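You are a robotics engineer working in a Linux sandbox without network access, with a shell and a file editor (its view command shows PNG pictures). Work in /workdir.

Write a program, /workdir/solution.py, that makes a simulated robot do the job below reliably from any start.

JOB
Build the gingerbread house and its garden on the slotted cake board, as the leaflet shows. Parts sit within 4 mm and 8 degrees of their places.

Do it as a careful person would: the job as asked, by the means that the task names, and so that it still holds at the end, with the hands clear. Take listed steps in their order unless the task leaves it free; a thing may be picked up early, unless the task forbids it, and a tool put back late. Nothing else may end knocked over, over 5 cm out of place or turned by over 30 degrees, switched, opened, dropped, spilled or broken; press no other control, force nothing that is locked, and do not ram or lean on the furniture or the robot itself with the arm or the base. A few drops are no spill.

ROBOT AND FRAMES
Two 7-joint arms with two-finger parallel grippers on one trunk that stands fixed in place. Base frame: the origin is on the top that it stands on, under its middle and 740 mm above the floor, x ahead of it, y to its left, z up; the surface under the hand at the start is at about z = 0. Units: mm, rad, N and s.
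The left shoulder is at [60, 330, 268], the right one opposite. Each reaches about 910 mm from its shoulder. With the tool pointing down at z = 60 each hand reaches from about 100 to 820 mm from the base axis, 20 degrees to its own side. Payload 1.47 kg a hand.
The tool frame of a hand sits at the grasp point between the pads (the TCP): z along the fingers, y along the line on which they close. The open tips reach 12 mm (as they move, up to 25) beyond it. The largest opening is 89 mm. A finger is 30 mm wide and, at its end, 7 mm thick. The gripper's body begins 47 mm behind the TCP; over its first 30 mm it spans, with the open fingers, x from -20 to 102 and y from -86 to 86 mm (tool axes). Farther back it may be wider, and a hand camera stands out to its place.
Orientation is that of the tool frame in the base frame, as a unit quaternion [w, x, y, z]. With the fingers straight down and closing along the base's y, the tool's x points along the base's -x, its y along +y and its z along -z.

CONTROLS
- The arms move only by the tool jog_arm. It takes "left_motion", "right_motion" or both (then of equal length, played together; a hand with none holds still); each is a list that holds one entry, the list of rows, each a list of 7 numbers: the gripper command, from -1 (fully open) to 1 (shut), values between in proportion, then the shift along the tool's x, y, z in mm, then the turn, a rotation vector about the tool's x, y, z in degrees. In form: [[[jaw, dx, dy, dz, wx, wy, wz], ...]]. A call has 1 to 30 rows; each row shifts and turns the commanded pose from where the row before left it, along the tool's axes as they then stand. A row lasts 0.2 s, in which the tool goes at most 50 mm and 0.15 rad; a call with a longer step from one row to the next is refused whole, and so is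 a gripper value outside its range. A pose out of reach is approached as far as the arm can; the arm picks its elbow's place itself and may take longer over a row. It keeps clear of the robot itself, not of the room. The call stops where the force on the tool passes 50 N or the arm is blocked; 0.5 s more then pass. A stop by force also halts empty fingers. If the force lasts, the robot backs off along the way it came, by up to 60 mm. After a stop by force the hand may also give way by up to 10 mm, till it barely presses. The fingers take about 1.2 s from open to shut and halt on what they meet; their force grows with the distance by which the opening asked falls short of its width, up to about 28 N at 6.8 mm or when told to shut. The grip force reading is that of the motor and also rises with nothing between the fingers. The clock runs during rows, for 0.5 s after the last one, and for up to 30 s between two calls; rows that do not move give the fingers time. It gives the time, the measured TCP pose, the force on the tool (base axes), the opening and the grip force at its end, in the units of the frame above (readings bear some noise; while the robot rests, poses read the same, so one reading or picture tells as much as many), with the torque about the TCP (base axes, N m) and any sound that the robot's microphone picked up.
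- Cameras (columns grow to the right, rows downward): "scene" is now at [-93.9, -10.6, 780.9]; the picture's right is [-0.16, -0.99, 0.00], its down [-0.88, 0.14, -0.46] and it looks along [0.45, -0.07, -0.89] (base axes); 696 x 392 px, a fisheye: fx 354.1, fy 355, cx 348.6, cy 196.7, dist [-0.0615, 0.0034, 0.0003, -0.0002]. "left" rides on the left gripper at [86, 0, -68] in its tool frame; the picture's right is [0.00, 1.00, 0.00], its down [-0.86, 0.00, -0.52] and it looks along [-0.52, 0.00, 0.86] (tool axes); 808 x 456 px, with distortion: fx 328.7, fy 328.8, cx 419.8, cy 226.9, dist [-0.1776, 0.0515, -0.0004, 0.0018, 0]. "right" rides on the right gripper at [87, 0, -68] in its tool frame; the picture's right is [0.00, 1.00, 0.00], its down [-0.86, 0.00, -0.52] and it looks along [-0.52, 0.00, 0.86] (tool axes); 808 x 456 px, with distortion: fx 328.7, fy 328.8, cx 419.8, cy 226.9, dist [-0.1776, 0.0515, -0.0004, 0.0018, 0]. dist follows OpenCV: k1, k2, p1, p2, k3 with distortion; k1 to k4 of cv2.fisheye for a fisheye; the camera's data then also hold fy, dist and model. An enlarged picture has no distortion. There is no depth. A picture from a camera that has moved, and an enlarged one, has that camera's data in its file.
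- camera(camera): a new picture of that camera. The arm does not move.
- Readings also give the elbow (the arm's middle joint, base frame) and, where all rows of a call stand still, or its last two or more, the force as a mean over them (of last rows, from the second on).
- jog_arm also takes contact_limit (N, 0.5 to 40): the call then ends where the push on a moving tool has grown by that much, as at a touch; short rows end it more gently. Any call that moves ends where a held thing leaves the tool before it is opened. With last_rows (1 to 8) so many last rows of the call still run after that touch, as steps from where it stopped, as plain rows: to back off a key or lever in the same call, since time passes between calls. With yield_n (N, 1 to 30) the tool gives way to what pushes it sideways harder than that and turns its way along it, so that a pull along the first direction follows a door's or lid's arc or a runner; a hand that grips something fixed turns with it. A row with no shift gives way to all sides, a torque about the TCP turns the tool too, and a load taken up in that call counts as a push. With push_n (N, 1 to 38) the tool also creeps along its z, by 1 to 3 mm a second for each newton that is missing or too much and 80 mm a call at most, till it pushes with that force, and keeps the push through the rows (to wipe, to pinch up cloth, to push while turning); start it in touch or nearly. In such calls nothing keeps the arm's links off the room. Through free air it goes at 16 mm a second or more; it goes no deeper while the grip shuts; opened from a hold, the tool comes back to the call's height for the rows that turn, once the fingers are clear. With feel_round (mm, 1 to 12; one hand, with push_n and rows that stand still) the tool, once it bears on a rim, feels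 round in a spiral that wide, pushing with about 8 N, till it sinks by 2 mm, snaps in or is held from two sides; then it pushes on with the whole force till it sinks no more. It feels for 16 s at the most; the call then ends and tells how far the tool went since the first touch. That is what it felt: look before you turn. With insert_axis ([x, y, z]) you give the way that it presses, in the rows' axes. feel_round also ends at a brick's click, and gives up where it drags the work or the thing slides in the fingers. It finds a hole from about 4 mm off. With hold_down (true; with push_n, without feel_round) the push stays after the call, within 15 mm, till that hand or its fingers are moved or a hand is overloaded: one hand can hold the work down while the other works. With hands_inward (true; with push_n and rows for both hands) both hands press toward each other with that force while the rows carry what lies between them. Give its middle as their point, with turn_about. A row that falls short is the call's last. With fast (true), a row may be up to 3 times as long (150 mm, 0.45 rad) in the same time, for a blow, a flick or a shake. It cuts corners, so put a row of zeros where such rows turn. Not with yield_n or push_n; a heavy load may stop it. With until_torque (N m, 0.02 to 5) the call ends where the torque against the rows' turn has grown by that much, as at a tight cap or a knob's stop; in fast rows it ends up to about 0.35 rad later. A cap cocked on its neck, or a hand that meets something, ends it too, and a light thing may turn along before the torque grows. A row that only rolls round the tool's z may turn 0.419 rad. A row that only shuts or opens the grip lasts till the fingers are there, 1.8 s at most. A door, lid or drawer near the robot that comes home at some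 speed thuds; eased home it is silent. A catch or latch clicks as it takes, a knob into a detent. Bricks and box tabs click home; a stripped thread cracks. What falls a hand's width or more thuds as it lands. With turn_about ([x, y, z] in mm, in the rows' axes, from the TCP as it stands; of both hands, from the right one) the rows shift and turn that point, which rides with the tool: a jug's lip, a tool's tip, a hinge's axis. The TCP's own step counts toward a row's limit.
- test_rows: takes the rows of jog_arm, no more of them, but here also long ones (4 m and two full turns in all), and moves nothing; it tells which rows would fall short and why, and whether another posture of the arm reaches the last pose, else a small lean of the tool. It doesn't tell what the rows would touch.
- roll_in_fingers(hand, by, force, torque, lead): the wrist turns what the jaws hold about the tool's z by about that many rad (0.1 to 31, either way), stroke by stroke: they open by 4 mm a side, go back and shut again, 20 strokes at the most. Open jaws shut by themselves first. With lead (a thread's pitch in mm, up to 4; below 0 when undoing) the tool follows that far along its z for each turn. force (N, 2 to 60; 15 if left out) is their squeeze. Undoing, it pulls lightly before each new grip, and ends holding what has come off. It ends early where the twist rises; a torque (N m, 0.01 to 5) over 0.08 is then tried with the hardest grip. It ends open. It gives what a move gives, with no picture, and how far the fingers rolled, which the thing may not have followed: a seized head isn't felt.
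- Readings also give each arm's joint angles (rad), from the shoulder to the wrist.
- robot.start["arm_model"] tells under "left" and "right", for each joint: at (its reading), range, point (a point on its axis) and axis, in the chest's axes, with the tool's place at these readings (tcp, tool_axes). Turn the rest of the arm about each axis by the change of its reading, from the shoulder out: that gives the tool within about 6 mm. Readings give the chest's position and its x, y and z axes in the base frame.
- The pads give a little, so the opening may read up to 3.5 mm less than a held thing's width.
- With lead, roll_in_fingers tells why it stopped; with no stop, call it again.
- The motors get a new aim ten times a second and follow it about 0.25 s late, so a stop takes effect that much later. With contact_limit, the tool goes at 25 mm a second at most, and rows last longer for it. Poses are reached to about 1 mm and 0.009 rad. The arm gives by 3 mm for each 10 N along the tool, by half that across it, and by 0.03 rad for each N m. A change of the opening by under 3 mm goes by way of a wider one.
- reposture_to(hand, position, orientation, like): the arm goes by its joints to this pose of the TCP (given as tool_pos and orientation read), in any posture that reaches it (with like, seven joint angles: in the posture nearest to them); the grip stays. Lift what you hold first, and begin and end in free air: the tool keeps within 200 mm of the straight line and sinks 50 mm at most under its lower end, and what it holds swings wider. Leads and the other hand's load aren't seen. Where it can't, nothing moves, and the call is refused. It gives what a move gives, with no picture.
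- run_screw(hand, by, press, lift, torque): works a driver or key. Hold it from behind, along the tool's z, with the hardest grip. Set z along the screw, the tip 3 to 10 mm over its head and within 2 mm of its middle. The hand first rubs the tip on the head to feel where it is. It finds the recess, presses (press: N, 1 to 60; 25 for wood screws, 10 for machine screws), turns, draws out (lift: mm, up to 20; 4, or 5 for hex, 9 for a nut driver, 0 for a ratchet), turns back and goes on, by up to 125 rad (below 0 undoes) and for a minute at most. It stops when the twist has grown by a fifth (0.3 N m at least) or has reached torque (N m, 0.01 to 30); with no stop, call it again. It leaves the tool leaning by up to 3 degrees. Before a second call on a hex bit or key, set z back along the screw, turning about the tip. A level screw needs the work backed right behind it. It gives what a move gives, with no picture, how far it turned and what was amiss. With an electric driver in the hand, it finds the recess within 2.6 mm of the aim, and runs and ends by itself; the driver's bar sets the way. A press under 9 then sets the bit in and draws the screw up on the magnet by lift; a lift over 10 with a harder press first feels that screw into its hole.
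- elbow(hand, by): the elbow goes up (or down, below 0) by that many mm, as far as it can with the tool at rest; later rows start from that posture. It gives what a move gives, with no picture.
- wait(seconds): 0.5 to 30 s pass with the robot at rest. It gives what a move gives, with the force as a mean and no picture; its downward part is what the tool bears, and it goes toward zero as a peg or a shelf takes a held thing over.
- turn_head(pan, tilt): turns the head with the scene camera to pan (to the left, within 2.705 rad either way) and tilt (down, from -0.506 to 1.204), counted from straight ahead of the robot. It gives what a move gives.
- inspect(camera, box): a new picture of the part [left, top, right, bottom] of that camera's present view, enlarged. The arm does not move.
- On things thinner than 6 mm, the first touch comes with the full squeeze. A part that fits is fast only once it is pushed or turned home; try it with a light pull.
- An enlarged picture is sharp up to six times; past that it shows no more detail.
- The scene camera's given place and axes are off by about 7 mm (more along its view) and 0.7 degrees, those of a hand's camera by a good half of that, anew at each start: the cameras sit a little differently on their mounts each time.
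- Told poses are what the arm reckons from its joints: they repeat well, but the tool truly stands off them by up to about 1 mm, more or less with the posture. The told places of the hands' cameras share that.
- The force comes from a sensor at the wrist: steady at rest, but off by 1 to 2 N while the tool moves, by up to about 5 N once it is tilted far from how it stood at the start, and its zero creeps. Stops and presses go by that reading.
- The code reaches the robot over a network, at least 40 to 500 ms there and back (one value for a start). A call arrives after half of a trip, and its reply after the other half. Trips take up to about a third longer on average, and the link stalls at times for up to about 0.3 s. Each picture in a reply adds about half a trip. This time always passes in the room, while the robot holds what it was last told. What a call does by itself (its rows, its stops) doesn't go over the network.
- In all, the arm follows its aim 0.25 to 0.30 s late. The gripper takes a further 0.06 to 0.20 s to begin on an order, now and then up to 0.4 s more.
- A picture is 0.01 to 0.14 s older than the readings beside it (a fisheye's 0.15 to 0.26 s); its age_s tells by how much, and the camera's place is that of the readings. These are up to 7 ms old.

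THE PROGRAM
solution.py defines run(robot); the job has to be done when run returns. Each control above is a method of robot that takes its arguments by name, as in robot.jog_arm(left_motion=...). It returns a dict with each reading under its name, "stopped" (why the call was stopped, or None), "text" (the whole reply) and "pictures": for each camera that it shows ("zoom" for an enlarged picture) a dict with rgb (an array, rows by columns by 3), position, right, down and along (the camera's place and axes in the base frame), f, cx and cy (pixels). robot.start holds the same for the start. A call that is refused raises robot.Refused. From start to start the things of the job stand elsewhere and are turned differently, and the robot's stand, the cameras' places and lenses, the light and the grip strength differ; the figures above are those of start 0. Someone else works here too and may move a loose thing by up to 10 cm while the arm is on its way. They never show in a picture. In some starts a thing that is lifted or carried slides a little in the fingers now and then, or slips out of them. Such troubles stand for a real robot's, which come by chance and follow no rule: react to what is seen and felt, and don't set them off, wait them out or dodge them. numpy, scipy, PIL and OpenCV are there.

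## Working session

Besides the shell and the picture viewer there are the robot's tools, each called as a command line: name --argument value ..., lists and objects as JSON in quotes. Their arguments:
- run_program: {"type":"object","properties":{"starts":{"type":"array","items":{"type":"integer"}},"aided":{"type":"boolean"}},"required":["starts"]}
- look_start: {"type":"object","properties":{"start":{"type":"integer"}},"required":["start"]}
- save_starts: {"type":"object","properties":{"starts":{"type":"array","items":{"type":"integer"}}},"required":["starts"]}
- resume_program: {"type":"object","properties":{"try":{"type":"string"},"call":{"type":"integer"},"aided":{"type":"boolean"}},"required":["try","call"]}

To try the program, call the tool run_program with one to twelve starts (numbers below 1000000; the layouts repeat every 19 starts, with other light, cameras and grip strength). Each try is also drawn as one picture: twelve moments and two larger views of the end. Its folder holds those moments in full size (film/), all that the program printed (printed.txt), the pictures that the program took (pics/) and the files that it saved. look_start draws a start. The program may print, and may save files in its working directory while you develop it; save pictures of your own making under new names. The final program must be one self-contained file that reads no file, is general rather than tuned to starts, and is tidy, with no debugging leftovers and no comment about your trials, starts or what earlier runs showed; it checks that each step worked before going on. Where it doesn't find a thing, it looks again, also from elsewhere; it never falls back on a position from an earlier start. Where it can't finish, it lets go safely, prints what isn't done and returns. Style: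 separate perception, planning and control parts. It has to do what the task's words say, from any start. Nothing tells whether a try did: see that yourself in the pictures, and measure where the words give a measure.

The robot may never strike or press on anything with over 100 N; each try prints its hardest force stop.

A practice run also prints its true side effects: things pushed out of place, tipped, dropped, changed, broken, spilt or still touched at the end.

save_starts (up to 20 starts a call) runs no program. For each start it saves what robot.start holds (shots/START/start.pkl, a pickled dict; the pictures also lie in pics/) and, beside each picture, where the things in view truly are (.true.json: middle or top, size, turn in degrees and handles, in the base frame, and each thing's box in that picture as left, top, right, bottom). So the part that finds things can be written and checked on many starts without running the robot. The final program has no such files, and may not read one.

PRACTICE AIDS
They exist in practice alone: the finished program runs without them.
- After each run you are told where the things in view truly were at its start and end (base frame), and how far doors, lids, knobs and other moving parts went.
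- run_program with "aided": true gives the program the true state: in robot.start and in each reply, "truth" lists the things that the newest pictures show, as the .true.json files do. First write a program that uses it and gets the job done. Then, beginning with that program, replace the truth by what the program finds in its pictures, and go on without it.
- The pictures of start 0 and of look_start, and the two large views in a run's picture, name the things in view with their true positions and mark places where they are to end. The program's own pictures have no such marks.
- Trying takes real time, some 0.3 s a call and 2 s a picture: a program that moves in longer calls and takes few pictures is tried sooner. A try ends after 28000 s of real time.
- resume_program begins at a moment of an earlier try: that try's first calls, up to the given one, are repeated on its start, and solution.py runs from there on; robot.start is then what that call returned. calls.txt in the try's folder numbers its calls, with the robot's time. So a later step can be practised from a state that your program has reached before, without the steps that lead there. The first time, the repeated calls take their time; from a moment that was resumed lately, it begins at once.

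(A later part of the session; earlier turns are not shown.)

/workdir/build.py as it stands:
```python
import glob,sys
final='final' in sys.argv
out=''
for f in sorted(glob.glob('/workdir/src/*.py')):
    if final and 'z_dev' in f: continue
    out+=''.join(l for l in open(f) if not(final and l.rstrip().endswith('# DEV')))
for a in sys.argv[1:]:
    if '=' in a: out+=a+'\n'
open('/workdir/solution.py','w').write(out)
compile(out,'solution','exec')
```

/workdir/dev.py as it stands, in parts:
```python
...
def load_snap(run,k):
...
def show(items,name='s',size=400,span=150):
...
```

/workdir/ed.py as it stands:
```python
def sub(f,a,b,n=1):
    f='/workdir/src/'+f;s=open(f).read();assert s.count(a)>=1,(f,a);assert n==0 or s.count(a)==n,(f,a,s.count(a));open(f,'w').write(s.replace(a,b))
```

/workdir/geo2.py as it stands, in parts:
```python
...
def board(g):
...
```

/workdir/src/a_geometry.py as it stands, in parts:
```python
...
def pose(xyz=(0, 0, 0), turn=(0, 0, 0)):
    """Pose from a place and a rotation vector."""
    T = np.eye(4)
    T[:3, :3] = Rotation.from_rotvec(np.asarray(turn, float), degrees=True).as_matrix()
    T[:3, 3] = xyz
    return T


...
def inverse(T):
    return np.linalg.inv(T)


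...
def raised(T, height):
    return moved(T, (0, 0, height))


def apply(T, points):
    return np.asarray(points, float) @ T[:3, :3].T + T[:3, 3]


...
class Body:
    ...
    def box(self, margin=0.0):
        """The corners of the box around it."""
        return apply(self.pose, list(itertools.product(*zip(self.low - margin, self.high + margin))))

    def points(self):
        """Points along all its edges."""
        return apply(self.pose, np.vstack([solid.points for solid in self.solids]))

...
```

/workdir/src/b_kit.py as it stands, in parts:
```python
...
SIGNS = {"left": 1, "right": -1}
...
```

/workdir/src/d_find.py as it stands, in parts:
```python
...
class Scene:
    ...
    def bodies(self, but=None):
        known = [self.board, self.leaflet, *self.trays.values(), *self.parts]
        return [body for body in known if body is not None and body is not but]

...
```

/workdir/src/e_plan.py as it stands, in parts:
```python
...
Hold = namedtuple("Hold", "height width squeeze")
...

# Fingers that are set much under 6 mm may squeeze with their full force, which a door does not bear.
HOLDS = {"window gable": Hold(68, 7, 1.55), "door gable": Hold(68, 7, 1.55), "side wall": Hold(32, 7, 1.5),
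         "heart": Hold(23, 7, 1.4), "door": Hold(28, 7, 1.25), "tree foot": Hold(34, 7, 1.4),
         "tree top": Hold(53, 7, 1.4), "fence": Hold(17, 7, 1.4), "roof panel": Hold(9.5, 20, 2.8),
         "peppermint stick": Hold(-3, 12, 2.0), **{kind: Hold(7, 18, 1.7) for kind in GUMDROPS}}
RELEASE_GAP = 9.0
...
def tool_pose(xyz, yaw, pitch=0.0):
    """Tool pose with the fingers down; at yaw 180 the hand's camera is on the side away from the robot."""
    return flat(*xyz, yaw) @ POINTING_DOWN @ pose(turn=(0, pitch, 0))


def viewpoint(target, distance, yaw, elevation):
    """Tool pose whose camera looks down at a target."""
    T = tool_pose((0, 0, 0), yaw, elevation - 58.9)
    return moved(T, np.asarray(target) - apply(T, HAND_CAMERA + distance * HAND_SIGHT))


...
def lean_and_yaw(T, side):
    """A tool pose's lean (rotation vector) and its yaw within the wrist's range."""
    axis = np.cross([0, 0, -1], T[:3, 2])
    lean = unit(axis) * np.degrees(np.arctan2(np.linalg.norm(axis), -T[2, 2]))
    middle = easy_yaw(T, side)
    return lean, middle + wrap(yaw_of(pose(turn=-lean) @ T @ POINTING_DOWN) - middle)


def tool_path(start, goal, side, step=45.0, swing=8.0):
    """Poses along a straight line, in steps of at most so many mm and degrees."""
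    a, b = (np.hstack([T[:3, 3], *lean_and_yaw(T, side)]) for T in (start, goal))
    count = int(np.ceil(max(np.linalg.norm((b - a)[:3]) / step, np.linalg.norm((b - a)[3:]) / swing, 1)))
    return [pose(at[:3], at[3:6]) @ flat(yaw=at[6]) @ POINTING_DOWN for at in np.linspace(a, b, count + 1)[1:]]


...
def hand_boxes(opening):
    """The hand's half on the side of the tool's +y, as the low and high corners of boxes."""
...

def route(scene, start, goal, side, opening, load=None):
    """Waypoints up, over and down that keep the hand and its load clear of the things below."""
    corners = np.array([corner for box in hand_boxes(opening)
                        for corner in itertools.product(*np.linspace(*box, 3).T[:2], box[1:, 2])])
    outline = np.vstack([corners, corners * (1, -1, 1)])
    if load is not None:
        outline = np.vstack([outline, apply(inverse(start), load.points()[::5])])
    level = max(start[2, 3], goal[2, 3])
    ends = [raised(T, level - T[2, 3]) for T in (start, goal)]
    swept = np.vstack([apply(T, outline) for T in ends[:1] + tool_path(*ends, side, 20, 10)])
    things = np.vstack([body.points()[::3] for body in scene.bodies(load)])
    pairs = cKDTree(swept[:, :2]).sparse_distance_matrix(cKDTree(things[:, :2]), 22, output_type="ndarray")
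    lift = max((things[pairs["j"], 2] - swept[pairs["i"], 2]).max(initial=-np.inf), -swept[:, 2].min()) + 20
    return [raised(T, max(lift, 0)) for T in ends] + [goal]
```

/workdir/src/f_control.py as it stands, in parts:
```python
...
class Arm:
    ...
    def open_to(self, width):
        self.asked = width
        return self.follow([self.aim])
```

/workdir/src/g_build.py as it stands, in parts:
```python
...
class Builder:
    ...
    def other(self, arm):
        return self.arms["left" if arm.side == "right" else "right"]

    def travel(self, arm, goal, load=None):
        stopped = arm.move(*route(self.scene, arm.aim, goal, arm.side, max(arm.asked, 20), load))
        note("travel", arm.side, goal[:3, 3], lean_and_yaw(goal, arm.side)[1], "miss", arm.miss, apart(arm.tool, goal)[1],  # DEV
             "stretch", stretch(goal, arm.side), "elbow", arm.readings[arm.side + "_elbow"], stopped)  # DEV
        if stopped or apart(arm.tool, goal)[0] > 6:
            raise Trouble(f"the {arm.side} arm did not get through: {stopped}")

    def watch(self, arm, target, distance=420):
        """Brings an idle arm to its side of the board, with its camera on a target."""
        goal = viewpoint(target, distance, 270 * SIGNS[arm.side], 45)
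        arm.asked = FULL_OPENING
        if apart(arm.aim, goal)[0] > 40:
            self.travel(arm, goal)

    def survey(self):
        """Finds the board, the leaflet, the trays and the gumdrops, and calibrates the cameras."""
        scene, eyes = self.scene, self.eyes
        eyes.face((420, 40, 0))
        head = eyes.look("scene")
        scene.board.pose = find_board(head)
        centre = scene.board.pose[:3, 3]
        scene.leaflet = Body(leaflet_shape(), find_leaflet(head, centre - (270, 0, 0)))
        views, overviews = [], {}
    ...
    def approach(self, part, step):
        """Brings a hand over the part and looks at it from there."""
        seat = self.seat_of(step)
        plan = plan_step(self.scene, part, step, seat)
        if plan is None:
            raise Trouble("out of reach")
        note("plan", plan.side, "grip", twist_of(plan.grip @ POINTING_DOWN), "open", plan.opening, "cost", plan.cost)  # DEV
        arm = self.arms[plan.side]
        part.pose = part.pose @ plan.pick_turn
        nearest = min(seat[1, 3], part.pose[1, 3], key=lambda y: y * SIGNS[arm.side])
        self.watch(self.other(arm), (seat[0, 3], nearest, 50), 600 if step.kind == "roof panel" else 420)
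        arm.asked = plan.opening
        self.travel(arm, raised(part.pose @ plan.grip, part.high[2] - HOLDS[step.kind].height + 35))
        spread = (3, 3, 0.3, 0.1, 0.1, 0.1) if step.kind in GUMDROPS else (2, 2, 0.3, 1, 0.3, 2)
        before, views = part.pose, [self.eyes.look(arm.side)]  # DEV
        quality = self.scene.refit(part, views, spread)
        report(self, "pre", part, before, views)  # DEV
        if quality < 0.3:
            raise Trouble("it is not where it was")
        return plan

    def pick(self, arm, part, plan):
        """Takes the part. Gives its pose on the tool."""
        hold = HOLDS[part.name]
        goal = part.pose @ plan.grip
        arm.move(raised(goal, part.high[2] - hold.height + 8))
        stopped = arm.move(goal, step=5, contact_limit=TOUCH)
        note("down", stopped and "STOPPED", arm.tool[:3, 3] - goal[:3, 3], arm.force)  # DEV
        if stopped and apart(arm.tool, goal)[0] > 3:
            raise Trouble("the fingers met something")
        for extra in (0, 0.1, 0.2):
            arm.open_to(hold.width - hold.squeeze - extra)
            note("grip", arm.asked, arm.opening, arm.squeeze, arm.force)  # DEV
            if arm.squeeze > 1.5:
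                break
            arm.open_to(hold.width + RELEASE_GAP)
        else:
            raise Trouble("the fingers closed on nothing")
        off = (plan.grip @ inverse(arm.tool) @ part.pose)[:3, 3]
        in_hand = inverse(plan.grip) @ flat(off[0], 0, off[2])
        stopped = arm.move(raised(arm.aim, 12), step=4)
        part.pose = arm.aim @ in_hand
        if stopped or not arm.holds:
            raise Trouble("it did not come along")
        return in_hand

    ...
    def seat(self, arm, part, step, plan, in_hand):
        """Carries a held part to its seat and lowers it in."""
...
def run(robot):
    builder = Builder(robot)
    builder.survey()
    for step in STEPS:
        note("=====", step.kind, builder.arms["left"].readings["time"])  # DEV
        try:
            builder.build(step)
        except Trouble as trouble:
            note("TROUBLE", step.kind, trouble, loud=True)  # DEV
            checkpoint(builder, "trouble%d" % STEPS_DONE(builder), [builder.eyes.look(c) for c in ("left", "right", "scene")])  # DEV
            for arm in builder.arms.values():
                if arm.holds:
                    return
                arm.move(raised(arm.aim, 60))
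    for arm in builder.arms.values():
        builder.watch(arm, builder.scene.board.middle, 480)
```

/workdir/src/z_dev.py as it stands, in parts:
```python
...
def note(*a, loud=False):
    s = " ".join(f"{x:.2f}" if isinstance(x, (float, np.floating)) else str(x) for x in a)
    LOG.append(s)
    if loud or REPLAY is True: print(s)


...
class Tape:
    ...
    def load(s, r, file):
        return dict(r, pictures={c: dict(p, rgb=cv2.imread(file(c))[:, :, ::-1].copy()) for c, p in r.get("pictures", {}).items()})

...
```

```bash
cd /workdir && tail -22 runs/012_start0/solution.py | cut -c1-220; tail -20 runs/011_start0/solution.py | cut -c1-220; grep -h -A9 "===== door" runs/010_*/log.txt | cut -c1-170
```

```text
            pickle.dump(dict(tape=TAPE.tape, snaps=SNAPS), open("tape.pkl", "wb"))


RESUME = (None, 0)
def run(robot):
    rd=dict(robot.start);R=Arm(robot,'left',rd)
    def goto(name,h):
        t=min((t for t in robot.start['truth'] if t['name'].endswith(name)),key=lambda t:t['centre'][1])
        P=flat(*t['centre'][:2],4.3,t['yaw'])@tool_pose((0,0,h+24),0)
        R.asked=25;R.move(raised(R.aim,60),raised(P,150),raised(P,40));R.aim=pose(R.tool[:3,3]-R.aim[:3,3])@R.aim;R.move(P,step=10);return P
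    st=lambda:f"{R.opening}/{rd['left_grip_force']:.1f}"+('!' if 'heard' in rd['text'] else '')
    P=goto('heart',23)
    out={k:[] for k in (6.1,5.9,5.7,5.4,5.0)}
    for rep in range(7):
        for w in out:
            R.open_to(w);out[w].append(st());R.open_to(16+rep)
    for k in out: print(k,*out[k])
    for yaw in (5,9):
        o=[]
        for rep in range(6):
            R.move(P@flat(yaw=yaw));R.open_to(5.0);a=st();R.move(P,swing=2);o.append(a+'>'+st());R.open_to(20)
        print('yaw',yaw,*o)
            open("log.txt", "w").write("\n".join(LOG) + "\n")
            pickle.dump(dict(tape=TAPE.tape, snaps=SNAPS), open("tape.pkl", "wb"))


RESUME = (None, 0)
def run(robot):
    rd=dict(robot.start);R=Arm(robot,'right',rd)
    t=min((t for t in robot.start['truth'] if 'side wall' in t['name']),key=lambda t:t['centre'][1])
    P=flat(*t['centre'][:2],4.3,t['yaw']-180)@tool_pose((0,0,56),0)
    R.asked=25;R.move(raised(P,200),raised(P,40));R.aim=pose(R.tool[:3,3]-R.aim[:3,3])@R.aim;R.move(P,step=10)
    def ramp_(ws):
        rows=[[1-2*w/88.9,0,0,0.05*(-1)**k,0,0,0] for k,w in enumerate(ws)];rd.update(robot.jog_arm(right_motion=[rows]));R.asked=ws[-1]
    S={'25>4.7':[4.7],'9.5>4.7':[9.5,4.7],'25>5.4':[5.4],'9.5>5.4':[9.5,5.4],'25>6.1':[6.1],'ramp':[12,[11,10,9,8,7.5,7,6.5,6,5.5,5,4.7,4.7]]}
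    out={k:[] for k in S}
    for off in (0,1.2,-1.2,0.5):
        R.move(P@flat(y=off))
        for k,ws in S.items():
            for w in ws: ramp_(w) if isinstance(w,list) else R.open_to(w)
            out[k].append(f"{R.opening}/{rd['right_grip_force']:.0f}"+('!' if 'heard' in rd['text'] else ''));R.open_to(25)
    for k in out: print(k,*out[k])
===== door gable 59.10
plan right grip [-0.   0.  92.2  0.  -0.   0. ] open 25 cost 2.16
travel left [492.31 244.97 301.77] 270.00 miss 0.73 0.34 stretch 448.35 elbow [69.1, 342.0, 565.1] None
travel right [ 434.41 -235.48  168.  ] -90.02 miss 1.36 0.19 stretch 343.23 elbow [51.8, -328.0, 565.8] None
pre#4 [-0.73 -1.26 -0.01 -0.35 -0.04 -0.12] agree [(0.9, 186)] truth-est [ 1.5 -0.3 -0.5] yaw 0.1 tilt 0
down None [-0.72 -0.42  1.31] [ 0.  -0.1  0.1]
grip 6.60 6.60 [0.6 0.  0. ]
travel right [492.34  47.81 133.9 ] -86.59 miss 2.02 0.08 stretch 510.79 elbow [207.0, -239.0, 510.0] None
board fits [0.85 0.94 0.89] drift [ 0.53 -0.41 -0.53  0.05  0.02  0.06] w 6.60
held#5 [ 0.13  0.38 -0.47  0.31 -0.03 -0.13] agree [(0.98, 98), (0.94, 308), (0.89, 71)] truth-est [ 0.9 -0.  -0.3] yaw -0.3 tilt 0
--
===== door 182.30
plan left grip [-2.11  0.   52.11  0.   -5.    0.  ] open 25 cost 4.81
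travel right [ 520.27 -121.66  301.77] -270.00 miss 2.35 0.34 stretch 487.58 elbow [115.1, -310.9, 560.0] None
travel left [524.88 303.08 111.11] 89.93 miss 1.38 0.39 stretch 401.55 elbow [153.0, 283.9, 547.0] None
pre#20 [-0.99  0.84  0.    0.42  0.02 -0.41] agree [(0.91, 47)] truth-est [ 0.8  0.8 -0.2] yaw 0.5 tilt 0
down None [-1.21 -0.8   0.49] [0.1 0.  0.3]
HEARD heard: crash call 131
grip 5.60 20.80 [ 0.1 -0.2  0.1]
TROUBLE door the fingers closed on nothing
===== roof panel 196.70
--
===== door gable 68.50
plan right grip [-0.   0.  92.2  0.  -0.   0. ] open 25 cost 2.19
travel left [510.16 213.29 301.77] 270.00 miss 0.89 0.20 stretch 464.40 elbow [90.2, 334.8, 563.8] None
travel right [ 431.79 -272.87  168.  ] -88.99 miss 1.43 0.20 stretch 334.22 elbow [41.9, -337.8, 565.1] None
pre#6 [-0.21 -0.44 -0.01 -0.37 -0.07  0.03] agree [(0.96, 154)] truth-est [-0.7 -0.4 -0.5] yaw -0.0 tilt 0
down None [-0.14  0.24  1.31] [-0.1  0.1 -0.3]
grip 6.70 4.50 [-0.1 -0.2 -0.4]
travel right [510.14  16.85 133.61] -85.27 miss 1.10 0.17 stretch 504.98 elbow [203.2, -240.9, 513.0] None
board fits [0.92 0.96 0.91] drift [-0.2  -1.16 -0.82  0.13 -0.02  0.04] w 6.70
held#7 [ 0.05  1.17 -0.04  0.34 -0.06  0.1 ] agree [(1.0, 90), (0.93, 305), (0.7, 111)] truth-est [ 0.5 -0.4  0.2] yaw 0.2 tilt 0
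--
===== door gable 59.80
plan right grip [-0.   0.  92.2  0.  -0.   0. ] open 25 cost 2.11
travel left [531.88 106.9  301.77] 270.00 miss 1.00 0.18 stretch 500.65 elbow [125.9, 299.1, 556.9] None
travel right [ 481.92 -386.22  168.  ] -91.87 miss 0.82 0.18 stretch 379.30 elbow [89.9, -347.9, 564.1] None
pre#4 [-0.07 -1.05 -0.   -0.36 -0.11 -0.04] agree [(0.92, 167)] truth-est [-0.2  0.  -0.5] yaw -0.1 tilt 0
down None [-0.95 -0.75  0.2 ] [-0.3  0.1  0.1]
grip 6.80 6.30 [-0.2  0.2  0. ]
travel right [531.88 -90.42 133.89] -89.86 miss 1.09 0.39 stretch 467.06 elbow [171.1, -247.1, 531.1] None
board fits [0.9  0.92 0.89] drift [ 0.36 -0.36 -0.64  0.1  -0.01  0.03] w 6.80
held#5 [0.16 1.36 0.12 0.35 0.08 0.14] agree [(1.0, 92), (0.93, 312), (0.98, 111)] truth-est [-0.8  0.2 -0. ] yaw -0.4 tilt 0
```

```bash
cd /workdir && python3 - <<'E'
from ed import sub
s=open('src/e_plan.py').read()
i=s.index('def route(')
s=s[:i]+'''def route(scene, start, goal, side, opening, load=None):
    """Waypoints up, over and down that keep the hand and its load clear of the things below."""
    corners = np.array([corner for box in hand_boxes(opening)
                        for corner in itertools.product(*np.linspace(*box, 3).T[:2], box[1:, 2])])
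    outline = np.vstack([corners, corners * (1, -1, 1)])
    if load is not None:
        outline = np.vstack([outline, apply(inverse(start), load.points()[::5])])
    things = np.vstack([body.points()[::3] for body in scene.bodies(load)])
    things_by_place = cKDTree(things[:, :2])
    path, levels = [start] + tool_path(start, goal, side, 15, 7), []
    for T in path:
        swept = apply(T, outline)
        pairs = cKDTree(swept[:, :2]).sparse_distance_matrix(things_by_place, 22, output_type="ndarray")
        overlap = (things[pairs["j"], 2] - swept[pairs["i"], 2]).max(initial=-swept[:, 2].min())
        levels.append(T[2, 3] + max(overlap + 20, 0))
    # The way is a string pulled taut over these levels.
    waypoints, k = [raised(start, levels[0] - start[2, 3])], 0
    while k < len(path) - 1:
        k = max(range(k + 1, len(path)), key=lambda j: (levels[j] - levels[k] + 1e-6 * (j - k) ** 2) / (j - k))
        waypoints.append(raised(path[k], levels[k] - path[k][2, 3]))
    return waypoints + [goal]
'''
open('src/e_plan.py','w').write(s)
sub('e_plan.py','''# Fingers that are set much under 6 mm may squeeze with their full force, which a door does not bear.
HOLDS = {"window gable": Hold(68, 7, 1.55), "door gable": Hold(68, 7, 1.55), "side wall": Hold(32, 7, 1.5),
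         "heart": Hold(23, 7, 1.4), "door": Hold(28, 7, 1.25), "tree foot": Hold(34, 7, 1.4),
         "tree top": Hold(53, 7, 1.4), "fence": Hold(17, 7, 1.4), "roof panel": Hold(9.5, 20, 2.8),
''','''# Fingers that are set under 6 mm may squeeze with their full force, which the small parts do not bear.
HOLDS = {"window gable": Hold(68, 7, 1.2), "door gable": Hold(68, 7, 1.2), "side wall": Hold(32, 7, 1.1),
         "heart": Hold(23, 7, 0.9), "door": Hold(28, 7, 0.8), "tree foot": Hold(34, 7, 0.9),
         "tree top": Hold(53, 7, 0.9), "fence": Hold(17, 7, 0.9), "roof panel": Hold(9.5, 20, 2.8),
''')
sub('g_build.py','''        for extra in (0, 0.1, 0.2):
            arm.open_to(hold.width - hold.squeeze - extra)
            note("grip", arm.asked, arm.opening, arm.squeeze, arm.force)  # DEV
            if arm.squeeze > 1.5:
                break
            arm.open_to(hold.width + RELEASE_GAP)
''','''        for extra in np.arange(8) * 0.1:
            arm.open_to(hold.width - hold.squeeze - extra)
            note("grip", arm.asked, arm.opening, arm.squeeze, arm.force)  # DEV
            if arm.squeeze > 1.5:
                break
            arm.open_to(plan.opening)
''')
sub('g_build.py','''        nearest = min(seat[1, 3], part.pose[1, 3], key=lambda y: y * SIGNS[arm.side])
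        self.watch(self.other(arm), (seat[0, 3], nearest, 50), 600 if step.kind == "roof panel" else 420)
        arm.asked = plan.opening
        self.travel(arm, raised(part.pose @ plan.grip, part.high[2] - HOLDS[step.kind].height + 35))
''','''        self.make_room(arm, part, seat)
        arm.asked = plan.opening
        self.travel(arm, raised(part.pose @ plan.grip, part.high[2] - HOLDS[step.kind].height + 35))
        self.make_room(arm, part, seat)
''')
sub('g_build.py','''    def survey(self):''','''    def make_room(self, arm, part, seat):
        """Has the other arm watch a seat from beyond all the places that this one has to pass."""
        farthest = min((T[1, 3] for T in (arm.aim, part.pose, seat)), key=lambda y: y * SIGNS[arm.side])
        self.watch(self.other(arm), (seat[0, 3], farthest, 50), 560 if part.name == "roof panel" else 420)

    def survey(self):''')
sub('g_build.py','''    for arm in builder.arms.values():
        builder.watch(arm, builder.scene.board.middle, 480)''','''    for arm in sorted(builder.arms.values(), key=lambda arm: arm.aim[2, 3]):
        builder.watch(arm, builder.scene.board.middle, 520)''')
E
cat t2.py; ls shots | wc -l
```

```text
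from dev import *
import time
for s in range(19):
    d=pickle.load(open(f'shots/{s}/start.pkl','rb'))
    T={t['name']:t for c in ['scene','left','right'] for t in json.load(open(f'shots/{s}/pics/000_{c}.true.json'))['things']}
    sc=Scene();b=T['slotted cake board'];sc.board.pose=flat(*b['centre'][:2],0,b['yaw']-90)
    v=View(d['pictures']['scene'],'scene');L=find_leaflet(v,sc.board.pose[:3,3]-(270,0,0))
    if L is not None: sc.leaflet=Body(leaflet_shape(),L)
    for side,n,(x,y) in(('left','door',(15,-50)),('right','door gable',(-75,0))):
        t=T['gingerbread '+n];P=flat(*t['centre'][:2],0,wrap(t['yaw']-90,180))@flat(-x,-y);sc.trays[side]=Body(tray_shape(side),P)
        sc.parts+=[Part(k,P@place_on_tray(k,x,y)) for k,x,y,_ in TRAY_CONTENTS[side]]
    for k in GUMDROPS: sc.add_gumdrop(k,[v])
    o=f'{s} L {None if L is None else (L[:2,3].round(),round(yaw_of(L)))} ';t0=time.time()
    for st in STEPS:
        seat=sc.board.pose@st.seat;w=[p for p in sc.parts if p.name==st.kind and p.step is None]
        if not w: o+=' -';continue
        p=min(w,key=lambda p:apart(p.pose,seat)[0]);pl=plan_step(sc,p,st,seat)
        if pl is None: o+=f' {st.kind}:NONE';continue
        tw=twist_of(pl.grip@POINTING_DOWN);y0=lean_and_yaw(p.pose@pl.pick_turn@pl.grip,pl.side)[1];y1=lean_and_yaw(pl.seat@pl.grip,pl.side)[1]
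        lean=np.degrees(np.arccos(-pl.grip[2,2].round(6)))
        if s in(0,8) or pl.cost>14 or pl.side!=st.side: o+=f' |{st.kind[:9]} {pl.side[0]} l{lean:.0f} y{y0:.0f}>{y1:.0f} c{pl.cost:.0f} r{stretch(pl.seat@pl.grip,pl.side):.0f}'
        p.pose=pl.seat;p.step=st
    print(o,f'{time.time()-t0:.0f}s')
19
```

```bash
cd /workdir && python3 build.py && python3 - <<'E'
from dev import *
sc,vs,tag=load_snap('014_start0',41)
import time
a=tool_pose((487,-61,140),93);b=tool_pose((435,405,125),90);t=time.time()
for T in route(sc,a,b,'left',25): print(T[:3,3],lean_and_yaw(T,'left'))
print(time.time()-t)
for T in route(sc,a,viewpoint((444,40,50),560,270,45),'left',89): print(T[:3,3],lean_and_yaw(T,'left'))
E
```

```text
[487. -61. 140.] (array([0., 0., 0.]), np.float64(93.0))
[483.75 -31.88 156.53] (array([0., 0., 0.]), np.float64(92.8125))
[478.88  11.81 176.64] (array([0., 0., 0.]), np.float64(92.53125))
[477.25  26.38 176.7 ] (array([0., 0., 0.]), np.float64(92.4375))
[472.38  70.06 176.7 ] (array([0., 0., 0.]), np.float64(92.15625))
[470.75  84.62 176.48] (array([0., 0., 0.]), np.float64(92.0625))
[435. 405. 125.] (array([ 0., -0.,  0.]), np.float64(89.99999999999999))
[435. 405. 125.] (array([ 0., -0.,  0.]), np.float64(89.99999999999999))
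0.014117240905761719
[487. -61. 140.] (array([0., 0., 0.]), np.float64(93.0))
[444.   335.66 400.77] (array([-13.9,   0. ,   0. ]), np.float64(270.0))
[444.   335.66 400.77] (array([-13.9,   0. ,   0. ]), np.float64(270.0))
```

run_program --starts '[0,12,5,8]' --aided true

```text
start 0: the program ran to its end; ended at 540 s after 397 calls; force stops 0; side effects: none; picture: runs/015_start0/film.png
truly, at the start (base frame, mm): slotted cake board middle [496.0, 48.0, 12.0], turned 93.0 degrees; gingerbread door gable middle [435.0, -235.0, 56.0], turned 90.0 degrees; gingerbread window gable middle [390.0, -235.0, 56.0], turned 90.0 degrees; gingerbread side wall middle [480.0, -291.0, 34.0], turned 90.0 degrees; gingerbread roof panel middle [581.0, -291.0, 15.0], turned 90.0 degrees; gingerbread tree foot middle [435.0, 305.0, 35.0], turned 90.0 degrees; gingerbread tree top middle [390.0, 305.0, 43.0], turned 90.0 degrees; gingerbread fence middle [480.0, 301.0, 23.0], turned 90.0 degrees; gingerbread side wall middle [480.0, -179.0, 34.0], turned 90.0 degrees; gingerbread roof panel middle [581.0, -179.0, 15.0], turned 90.0 degrees; gingerbread tree foot middle [435.0, 405.0, 35.0], turned 90.0 degrees; gingerbread tree top middle [390.0, 405.0, 43.0], turned 90.0 degrees; gingerbread fence middle [480.0, 409.0, 23.0], turned 90.0 degrees; gingerbread door middle [525.0, 305.0, 28.0], turned 90.0 degrees; gingerbread heart middle [525.0, 405.0, 27.0], turned 90.0 degrees; peppermint stick middle [573.0, 355.0, 17.0], turned 0.0 degrees
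truly, at the end (base frame, mm): slotted cake board middle [496.0, 48.0, 12.0], turned 93.0 degrees; gingerbread door gable middle [493.0, 48.0, 64.0], turned 93.0 degrees; gingerbread window gable middle [400.0, 42.0, 64.0], turned 93.0 degrees; gingerbread roof panel middle [449.0, 5.0, 101.0], turned 93.0 degrees; gingerbread tree foot middle [488.0, -61.0, 43.0], turned 94.0 degrees; gingerbread tree top middle [488.0, -61.0, 63.0], turned -175.0 degrees; gingerbread fence middle [598.0, -40.0, 31.0], turned 94.0 degrees; gingerbread side wall middle [449.0, -6.0, 42.0], turned 4.0 degrees; gingerbread roof panel middle [444.0, 85.0, 101.0], turned 93.0 degrees; gingerbread tree foot middle [510.0, 158.0, 43.0], turned 93.0 degrees; gingerbread tree top middle [510.0, 157.0, 63.0], turned 4.0 degrees; gingerbread fence middle [587.0, 148.0, 31.0], turned -86.0 degrees; gingerbread door middle [521.0, 75.0, 36.0], turned -152.0 degrees; gingerbread heart middle [544.0, -19.0, 35.0], turned -86.0 degrees; peppermint stick middle [447.0, 45.0, 126.0], turned 93.0 degrees; red gumdrop middle [561.0, 26.0, 24.0], turned 110.0 degrees
TROUBLE yellow gumdrop it did not come along

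start 12: the program ran to its end; ended at 496 s after 400 calls; force stops 0; side effects: none; picture: runs/015_start12/film.png
truly, at the start (base frame, mm): slotted cake board middle [551.0, 72.0, 12.0], turned 88.0 degrees; gingerbread door gable middle [487.0, -221.0, 56.0], turned 90.0 degrees; gingerbread window gable middle [442.0, -221.0, 56.0], turned 90.0 degrees; gingerbread side wall middle [532.0, -278.0, 34.0], turned 90.0 degrees; gingerbread roof panel middle [633.0, -278.0, 15.0], turned 90.0 degrees; gingerbread tree foot middle [485.0, 305.0, 35.0], turned 90.0 degrees; gingerbread tree top middle [440.0, 305.0, 43.0], turned 90.0 degrees; gingerbread fence middle [530.0, 301.0, 23.0], turned 90.0 degrees; gingerbread side wall middle [532.0, -166.0, 34.0], turned 90.0 degrees; gingerbread roof panel middle [633.0, -166.0, 15.0], turned 90.0 degrees; gingerbread tree foot middle [485.0, 405.0, 35.0], turned 90.0 degrees; gingerbread tree top middle [440.0, 405.0, 43.0], turned 90.0 degrees; gingerbread fence middle [530.0, 409.0, 23.0], turned 90.0 degrees; gingerbread door middle [575.0, 305.0, 28.0], turned 90.0 degrees; gingerbread heart middle [575.0, 405.0, 27.0], turned 90.0 degrees; peppermint stick middle [623.0, 355.0, 17.0], turned 0.0 degrees
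truly, at the end (base frame, mm): slotted cake board middle [551.0, 72.0, 12.0], turned 88.0 degrees; gingerbread door gable middle [548.0, 72.0, 64.0], turned 88.0 degrees; gingerbread window gable middle [455.0, 76.0, 64.0], turned 88.0 degrees; gingerbread roof panel middle [500.0, 34.0, 101.0], turned 88.0 degrees; gingerbread tree foot middle [532.0, -35.0, 43.0], turned 88.0 degrees; gingerbread tree top middle [532.0, -35.0, 63.0], turned 178.0 degrees; gingerbread fence middle [644.0, -26.0, 31.0], turned 88.0 degrees; gingerbread side wall middle [499.0, 22.0, 42.0], turned -2.0 degrees; gingerbread roof panel middle [504.0, 114.0, 101.0], turned 88.0 degrees; gingerbread tree foot middle [576.0, 179.0, 43.0], turned 88.0 degrees; gingerbread tree top middle [576.0, 180.0, 63.0], turned -3.0 degrees; gingerbread fence middle [651.0, 162.0, 31.0], turned -92.0 degrees; gingerbread door middle [578.0, 96.0, 36.0], turned -157.0 degrees; gingerbread heart middle [592.0, 1.0, 35.0], turned -92.0 degrees; peppermint stick middle [501.0, 74.0, 126.0], turned -92.0 degrees; red gumdrop middle [614.0, 44.0, 22.0], turned 32.0 degrees
TROUBLE yellow gumdrop it did not come along

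start 5: the program ran to its end; ended at 458 s after 351 calls; force stops 0; side effects: house red is still touched; picture: runs/015_start5/film.png
truly, at the start (base frame, mm): slotted cake board middle [539.0, -49.0, 12.0], turned 89.0 degrees; gingerbread door gable middle [471.0, -340.0, 56.0], turned 91.0 degrees; gingerbread window gable middle [426.0, -341.0, 56.0], turned 91.0 degrees; gingerbread side wall middle [517.0, -395.0, 34.0], turned 91.0 degrees; gingerbread roof panel middle [618.0, -394.0, 15.0], turned 91.0 degrees; gingerbread tree foot middle [485.0, 205.0, 35.0], turned 90.0 degrees; gingerbread tree top middle [440.0, 205.0, 43.0], turned 90.0 degrees; gingerbread fence middle [530.0, 201.0, 23.0], turned 90.0 degrees; gingerbread side wall middle [515.0, -283.0, 34.0], turned 91.0 degrees; gingerbread roof panel middle [616.0, -282.0, 15.0], turned 91.0 degrees; gingerbread tree foot middle [485.0, 305.0, 35.0], turned 90.0 degrees; gingerbread tree top middle [440.0, 305.0, 43.0], turned 90.0 degrees; gingerbread fence middle [530.0, 309.0, 23.0], turned 90.0 degrees; gingerbread door middle [575.0, 205.0, 28.0], turned 90.0 degrees; gingerbread heart middle [575.0, 305.0, 27.0], turned 90.0 degrees; peppermint stick middle [623.0, 255.0, 17.0], turned 1.0 degrees
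truly, at the end (base frame, mm): slotted cake board middle [539.0, -49.0, 12.0], turned 89.0 degrees; gingerbread door gable middle [535.0, -49.0, 65.0], turned -91.0 degrees; gingerbread window gable middle [442.0, -47.0, 64.0], turned -91.0 degrees; gingerbread roof panel middle [488.0, -87.0, 101.0], turned 89.0 degrees; gingerbread tree foot middle [522.0, -157.0, 43.0], turned 89.0 degrees; gingerbread tree top middle [522.0, -156.0, 63.0], turned 179.0 degrees; gingerbread fence middle [633.0, -144.0, 31.0], turned 89.0 degrees; gingerbread side wall middle [488.0, -99.0, 42.0], turned -1.0 degrees; gingerbread roof panel middle [489.0, -8.0, 101.0], turned 89.0 degrees; gingerbread tree foot middle [561.0, 59.0, 43.0], turned -91.0 degrees; gingerbread tree top middle [561.0, 59.0, 63.0], turned 179.0 degrees; gingerbread fence middle [636.0, 44.0, 31.0], turned 89.0 degrees; gingerbread door middle [565.0, -24.0, 36.0], turned -157.0 degrees; gingerbread heart middle [581.0, -119.0, 35.0], turned 89.0 degrees; peppermint stick middle [488.0, -48.0, 126.0], turned -91.0 degrees; red gumdrop middle [604.0, -77.0, 49.0], turned 97.0 degrees
TROUBLE red gumdrop it does not go into its seat

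start 8: the program ran to its end; ended at 420 s after 296 calls; force stops 0; side effects: house fence is still touched; picture: runs/015_start8/film.png
truly, at the start (base frame, mm): slotted cake board middle [535.0, -90.0, 12.0], turned 90.0 degrees; gingerbread door gable middle [481.0, -386.0, 56.0], turned 88.0 degrees; gingerbread window gable middle [436.0, -385.0, 56.0], turned 88.0 degrees; gingerbread side wall middle [524.0, -444.0, 34.0], turned 88.0 degrees; gingerbread roof panel middle [625.0, -447.0, 15.0], turned 88.0 degrees; gingerbread tree foot middle [485.0, 155.0, 35.0], turned 90.0 degrees; gingerbread tree top middle [440.0, 155.0, 43.0], turned 90.0 degrees; gingerbread fence middle [530.0, 151.0, 23.0], turned 90.0 degrees; gingerbread side wall middle [528.0, -332.0, 34.0], turned 88.0 degrees; gingerbread roof panel middle [628.0, -335.0, 15.0], turned 88.0 degrees; gingerbread tree foot middle [485.0, 255.0, 35.0], turned 90.0 degrees; gingerbread tree top middle [440.0, 255.0, 43.0], turned 90.0 degrees; gingerbread fence middle [530.0, 259.0, 23.0], turned 90.0 degrees; gingerbread door middle [575.0, 155.0, 28.0], turned 90.0 degrees; gingerbread heart middle [575.0, 255.0, 27.0], turned 90.0 degrees; peppermint stick middle [623.0, 205.0, 17.0], turned 0.0 degrees
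truly, at the end (base frame, mm): slotted cake board middle [535.0, -90.0, 12.0], turned 90.0 degrees; gingerbread door gable middle [532.0, -90.0, 64.0], turned -90.0 degrees; gingerbread window gable middle [438.0, -90.0, 64.0], turned -90.0 degrees; gingerbread side wall middle [486.0, -38.0, 42.0], turned -180.0 degrees; gingerbread roof panel middle [486.0, -130.0, 101.0], turned 90.0 degrees; gingerbread tree foot middle [520.0, -198.0, 43.0], turned 90.0 degrees; gingerbread tree top middle [520.0, -198.0, 63.0], turned 179.0 degrees; gingerbread fence middle [552.0, 92.0, 120.0], turned 90.0 degrees; gingerbread side wall middle [485.0, -141.0, 42.0], turned 0.0 degrees; gingerbread roof panel middle [485.0, -50.0, 101.0], turned 90.0 degrees; gingerbread tree foot middle [555.0, 17.0, 43.0], turned -90.0 degrees; gingerbread tree top middle [555.0, 18.0, 63.0], turned -180.0 degrees; gingerbread fence middle [547.0, 245.0, 29.0], turned 90.0 degrees; gingerbread door middle [561.0, -65.0, 36.0], turned -155.0 degrees; gingerbread heart middle [578.0, -160.0, 35.0], turned 90.0 degrees; peppermint stick middle [485.0, -90.0, 126.0], turned -90.0 degrees
TROUBLE fence the left arm did not get through: stopped in row 5 (left hand): the held thing left the tool; the commanded pose is now the measured one
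```

```bash
cd /workdir; grep -A16 "===== fence" runs/015_start8/log.txt | cut -c1-200; echo; grep -A40 "===== red gum" runs/015_start5/log.txt | cut -c1-200; echo;  grep -A60 "===== red gum" runs/015_start0/log.txt | grep -v "^travel\|^fits" | cut -c1-200
```

```text
===== fence 405.40
plan left grip [12.1   0.   37.96  0.   30.    0.  ] open 25 cost 16.57
travel right [ 631.65 -380.38  301.77] -270.00 miss [0.05 0.38 0.73] 0.17 stretch 576.46 elbow [218.9, -333.0, 520.0] None
travel left [530.14 163.29  97.06] 90.10 miss [ 0.86 -0.59 -0.46] 0.32 stretch 397.90 elbow [177.1, 249.0, 529.0] None
pre#56 [-0.3  -0.8  -0.12  0.34  0.01 -0.07] agree [(0.99, 144)] truth-est [-0.1  0.1  0.4] yaw -0.0 tilt 0
down None [ 1.02  0.19 -0.14] [ 0.8 -0.3  0.6]
grip 6.10 19.60 27.90 [ 0.5 -0.5  1.1]
travel left [ 631.62 -171.44   76.61] 90.13 miss [ 0.33 -0.08  0.57] 0.48 stretch 612.07 elbow [171.0, 238.9, 529.0] stopped in row 5 (left hand): the held thing left the tool; the commanded pose is n
TROUBLE fence the left arm did not get through: stopped in row 5 (left hand): the held thing left the tool; the commanded pose is now the measured one
cpu 36.06 calls 297 shots 138

===== red gumdrop 425.00
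plan left grip [-0.    0.   31.59  0.   -0.    0.  ] open 36 cost 5.16
travel right [ 600.79 -271.94  301.77] -270.00 miss [0.31 0.44 0.63] 0.47 stretch 538.77 elbow [173.1, -312.8, 543.0] None
travel left [537.61 446.71  81.59] 195.00 miss [ 1.09  0.59 -0.39] 0.31 stretch 420.06 elbow [224.0, 225.9, 494.1] None
pre#62 [ 1.37 -5.09 -0.05  0.   -0.    0.  ] agree [(0.83, 46)] 
down None [ 0.72  0.13 -0.14] [0.3 0.2 0. ]
grip 16.30 17.30 1.40 [0.4 0.2 0. ]
grip 16.20 16.60 2.00 [0.4 0.2 0.1]
travel left [601.46 -75.68  66.25] 148.90 miss [-1.16 -0.02  1.35] 0.26 stretch 602.28 elbow [223.0, 110.0, 383.9] None
fits [0.76 0.75 0.77] drift [-1.09  0.79  0.09 -0.01  0.03 -0.03] w 17.30 2.40
held#63 [ 2.79 -0.42 -2.61 -0.05 -5.75 -0.  ] agree [(1.0, 21), (0.0, 0), (0.0, 0)] 
lower STOPPED [-1.25 -0.13  8.45] [1.  0.3 1.5] w 17.30
fits [0.75 0.67 0.75] drift [-0.83  0.85 -0.06 -0.    0.    0.02] w 17.30 2.00
held#64 [-0.54 -0.55 -0.55 -0.07 -0.01 -0.01] agree [(1.0, 20), (0.0, 0), (0.0, 4)] 
lower STOPPED [ 0.83 -0.27  8.99] [0.5 0.2 0.4] w 17.30
fits [0.75 0.69 0.77] drift [-0.88  0.93 -0.12 -0.04 -0.    0.01] w 17.30 2.80
held#65 [-0.36 -0.98 -0.12 -0.12  0.18 -0.02] agree [(1.0, 21), (0.0, 0), (0.0, 4)] 
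lower STOPPED [-0.23  0.44  6.91] [0.5 0.3 1.1] w 17.30
TROUBLE red gumdrop it does not go into its seat
cpu 44.38 calls 352 shots 165

===== red gumdrop 436.40
plan left grip [-2.14  0.   32.28  0.   -5.    0.  ] open 36 cost 3.09
pre#62 [-0.31 -0.08 -0.1   0.   -0.01  0.  ] agree [(0.86, 50)] 
down None [-1.27  0.85 -0.58] [0.7 0.1 0.8]
grip 16.30 17.10 1.20 [0.2 0.  0.5]
grip 16.20 16.80 2.30 [0.3 0.  0.3]
held#63 [ 2.08 -0.13 -0.46 -0.02 -9.01 -0.  ] agree [(0.9, 21), (0.42, 5), (0.0, 0)] 
lower STOPPED [ 2.32 -0.22  1.78] [0.2 0.2 0.2] w 17.10
held#64 [-0.06 -0.02 -0.14 -0.   -0.95  0.  ] agree [(1.0, 12), (0.0, 0), (0.0, 0)] 
placed#65 [-0.61  0.4   1.26  1.91  4.73 -0.  ] agree [(0.92, 39), (0.0, 0), (0.66, 38)] 
===== green gumdrop 465.50
plan left grip [ -4.27   0.    32.78   0.   -10.     0.  ] open 36 cost 5.46
pre#66 [ 0.15 -1.13 -0.06  0.   -0.   -0.  ] agree [(0.96, 50)] 
down None [-0.61 -0.33 -0.19] [0.2 0.2 0.2]
grip 16.30 16.80 2.50 [0.1 0.1 0.4]
held#67 [ 1.02 -0.15 -1.81 -0.05 -5.87 -0.  ] agree [(0.71, 21), (0.42, 5), (0.0, 2)] 
lower STOPPED [0.2  0.24 0.01] [0.  0.6 0.9] w 16.80
held#68 [-0.42 -0.44 -0.25 -0.04  0.57 -0.  ] agree [(0.92, 11), (0.0, 0), (0.0, 0)] 
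placed#69 [-0.76 -0.17 -0.88 -0.72  0.18 -0.  ] agree [(0.82, 33), (0.0, 0), (0.94, 34)] 
===== yellow gumdrop 492.80
plan left grip [-0.    0.   31.59  0.   -0.    0.  ] open 36 cost 3.75
pre#70 [-0.02 -0.02 -0.06  0.   -0.    0.  ] agree [(1.0, 46)] 
down None [-0.09  0.32 -1.03] [ 0.4  0.5 -0.2]
grip 16.30 16.80 9.20 [0.5 0.3 0.4]
TROUBLE yellow gumdrop it did not come along
===== purple gumdrop 508.20
plan left grip [-0.    0.   31.59  0.   -0.    0.  ] open 36 cost 2.68
pre#72 [-0.21 -0.02 -0.09  0.   -0.   -0.  ] agree [(1.0, 46)] 
down None [0.58 0.   0.03] [0.3 0.2 0.4]
grip 16.30 16.80 1.30 [0.3 0.1 0. ]
grip 16.20 16.80 2.60 [0.3 0.1 0.4]
held#73 [ 1.07  0.15 -0.38  0.03 -4.84  0.  ] agree [(0.85, 20), (0.55, 20), (0.0, 0)] 
lower None [ 0.18 -0.28  0.85] [-0.9  0.5  2. ] w 16.80
held#74 [-0.4  -0.84 -0.42 -0.04 -0.37 -0.01] agree [(1.0, 12), (0.92, 11), (0.0, 0)] 
placed#75 [-0.14 -0.28 -0.76 -1.56  0.75 -0.  ] agree [(0.72, 32), (0.9, 31), (0.91, 34)] 
cpu 55.28 calls 398 shots 186
```

View /workdir/runs/015_start8/film.png

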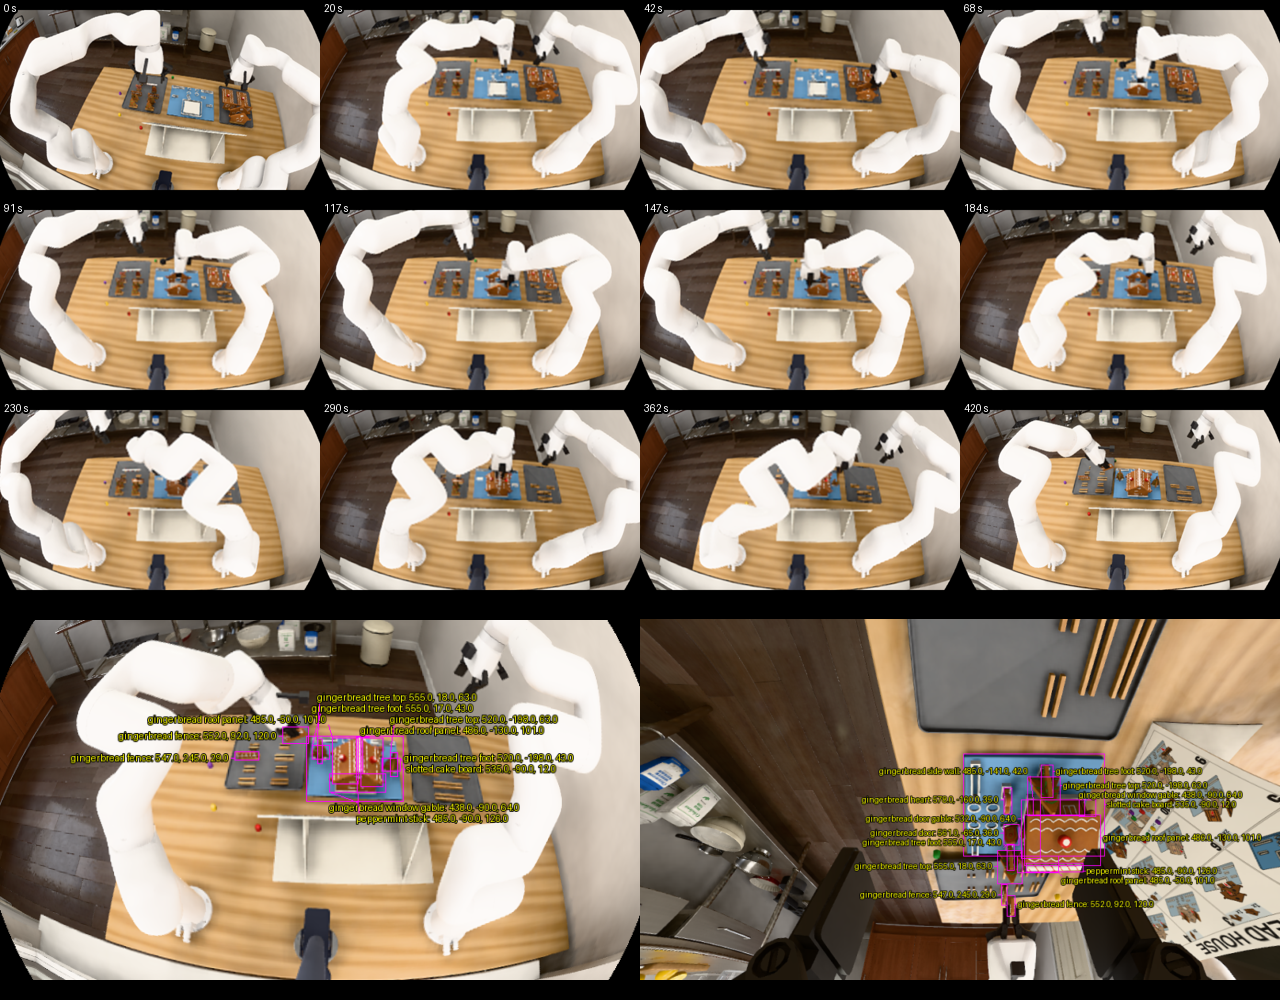

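```bash
cd /workdir && python3 - <<'E'
from dev import *
for r in ('015_start0','015_start12','015_start5'):
    d=pickle.load(open(f'runs/{r}/tape.pkl','rb'))['tape']
    seen={}
    for i,(n,kw,x) in enumerate(d):
        for t in x.get('truth') or []:
            if 'gum' in t['name']:
                k=(t['name'],tuple(t['centre']),t['tilt'])
                if k not in seen: seen[k]=1;print(r,i,x.get('time'),{k:v for k,v in t.items() if k not in('box',)})
show([('015_start0',63),('015_start0',65),('015_start0',70),('015_start0',71)],size=400,span=70)
E
grep -A12 "===== yellow gum" runs/015_start12/log.txt | cut -c1-200
```

```text
015_start0 371 None {'name': 'red gumdrop', 'centre': [561.0, 26.0, 24.0], 'size': [18.0, 18.0, 20.0], 'yaw': 110.0, 'tilt': 23, 'foot_top_z': [11.0, 38.0]}
015_start12 376 None {'name': 'red gumdrop', 'centre': [614.0, 44.0, 22.0], 'size': [18.0, 18.0, 20.0], 'yaw': 32.0, 'tilt': 0, 'foot_top_z': [12.0, 32.0]}
015_start5 351 None {'name': 'red gumdrop', 'centre': [604.0, -77.0, 49.0], 'size': [18.0, 18.0, 20.0], 'yaw': 97.0, 'tilt': 6, 'foot_top_z': [38.0, 60.0]}
===== yellow gumdrop 455.90
plan left grip [-0.    0.   31.59  0.   -0.    0.  ] open 36 cost 2.56
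travel right [ 647.69 -154.33  301.77] -270.00 miss [ 0.41  0.53 -0.37] 0.25 stretch 588.34 elbow [231.9, -300.0, 509.0] None
travel left [664.93 330.15  85.87] 195.00 miss [-1.03  1.25  0.03] 0.24 stretch 532.89 elbow [268.9, 328.1, 479.9] None
pre#70 [ 1.36 -0.52 -0.03  0.   -0.   -0.  ] agree [(0.78, 46)] 
down None [ 0.22  0.   -0.05] [ 0.1 -0.2  0.1]
grip 16.30 16.60 10.80 [ 0.2 -0.4  0.2]
TROUBLE yellow gumdrop it did not come along
===== purple gumdrop 469.10
plan left grip [-3.    0.   31.59  0.   -0.    0.  ] open 36 cost 5.20
travel right [ 649.79 -102.37  301.77] -270.00 miss [ 0.51 -0.23 -0.07] 0.30 stretch 600.50 elbow [244.0, -283.0, 497.9] None
travel left [706.4  487.15  81.58] 240.00 miss [-0.1  -0.05 -0.18] 0.15 stretch 592.33 elbow [309.7, 369.0, 424.1] None
pre#72 [-0.11  0.16 -0.05 -0.   -0.   -0.  ] agree [(1.0, 46)] 
```

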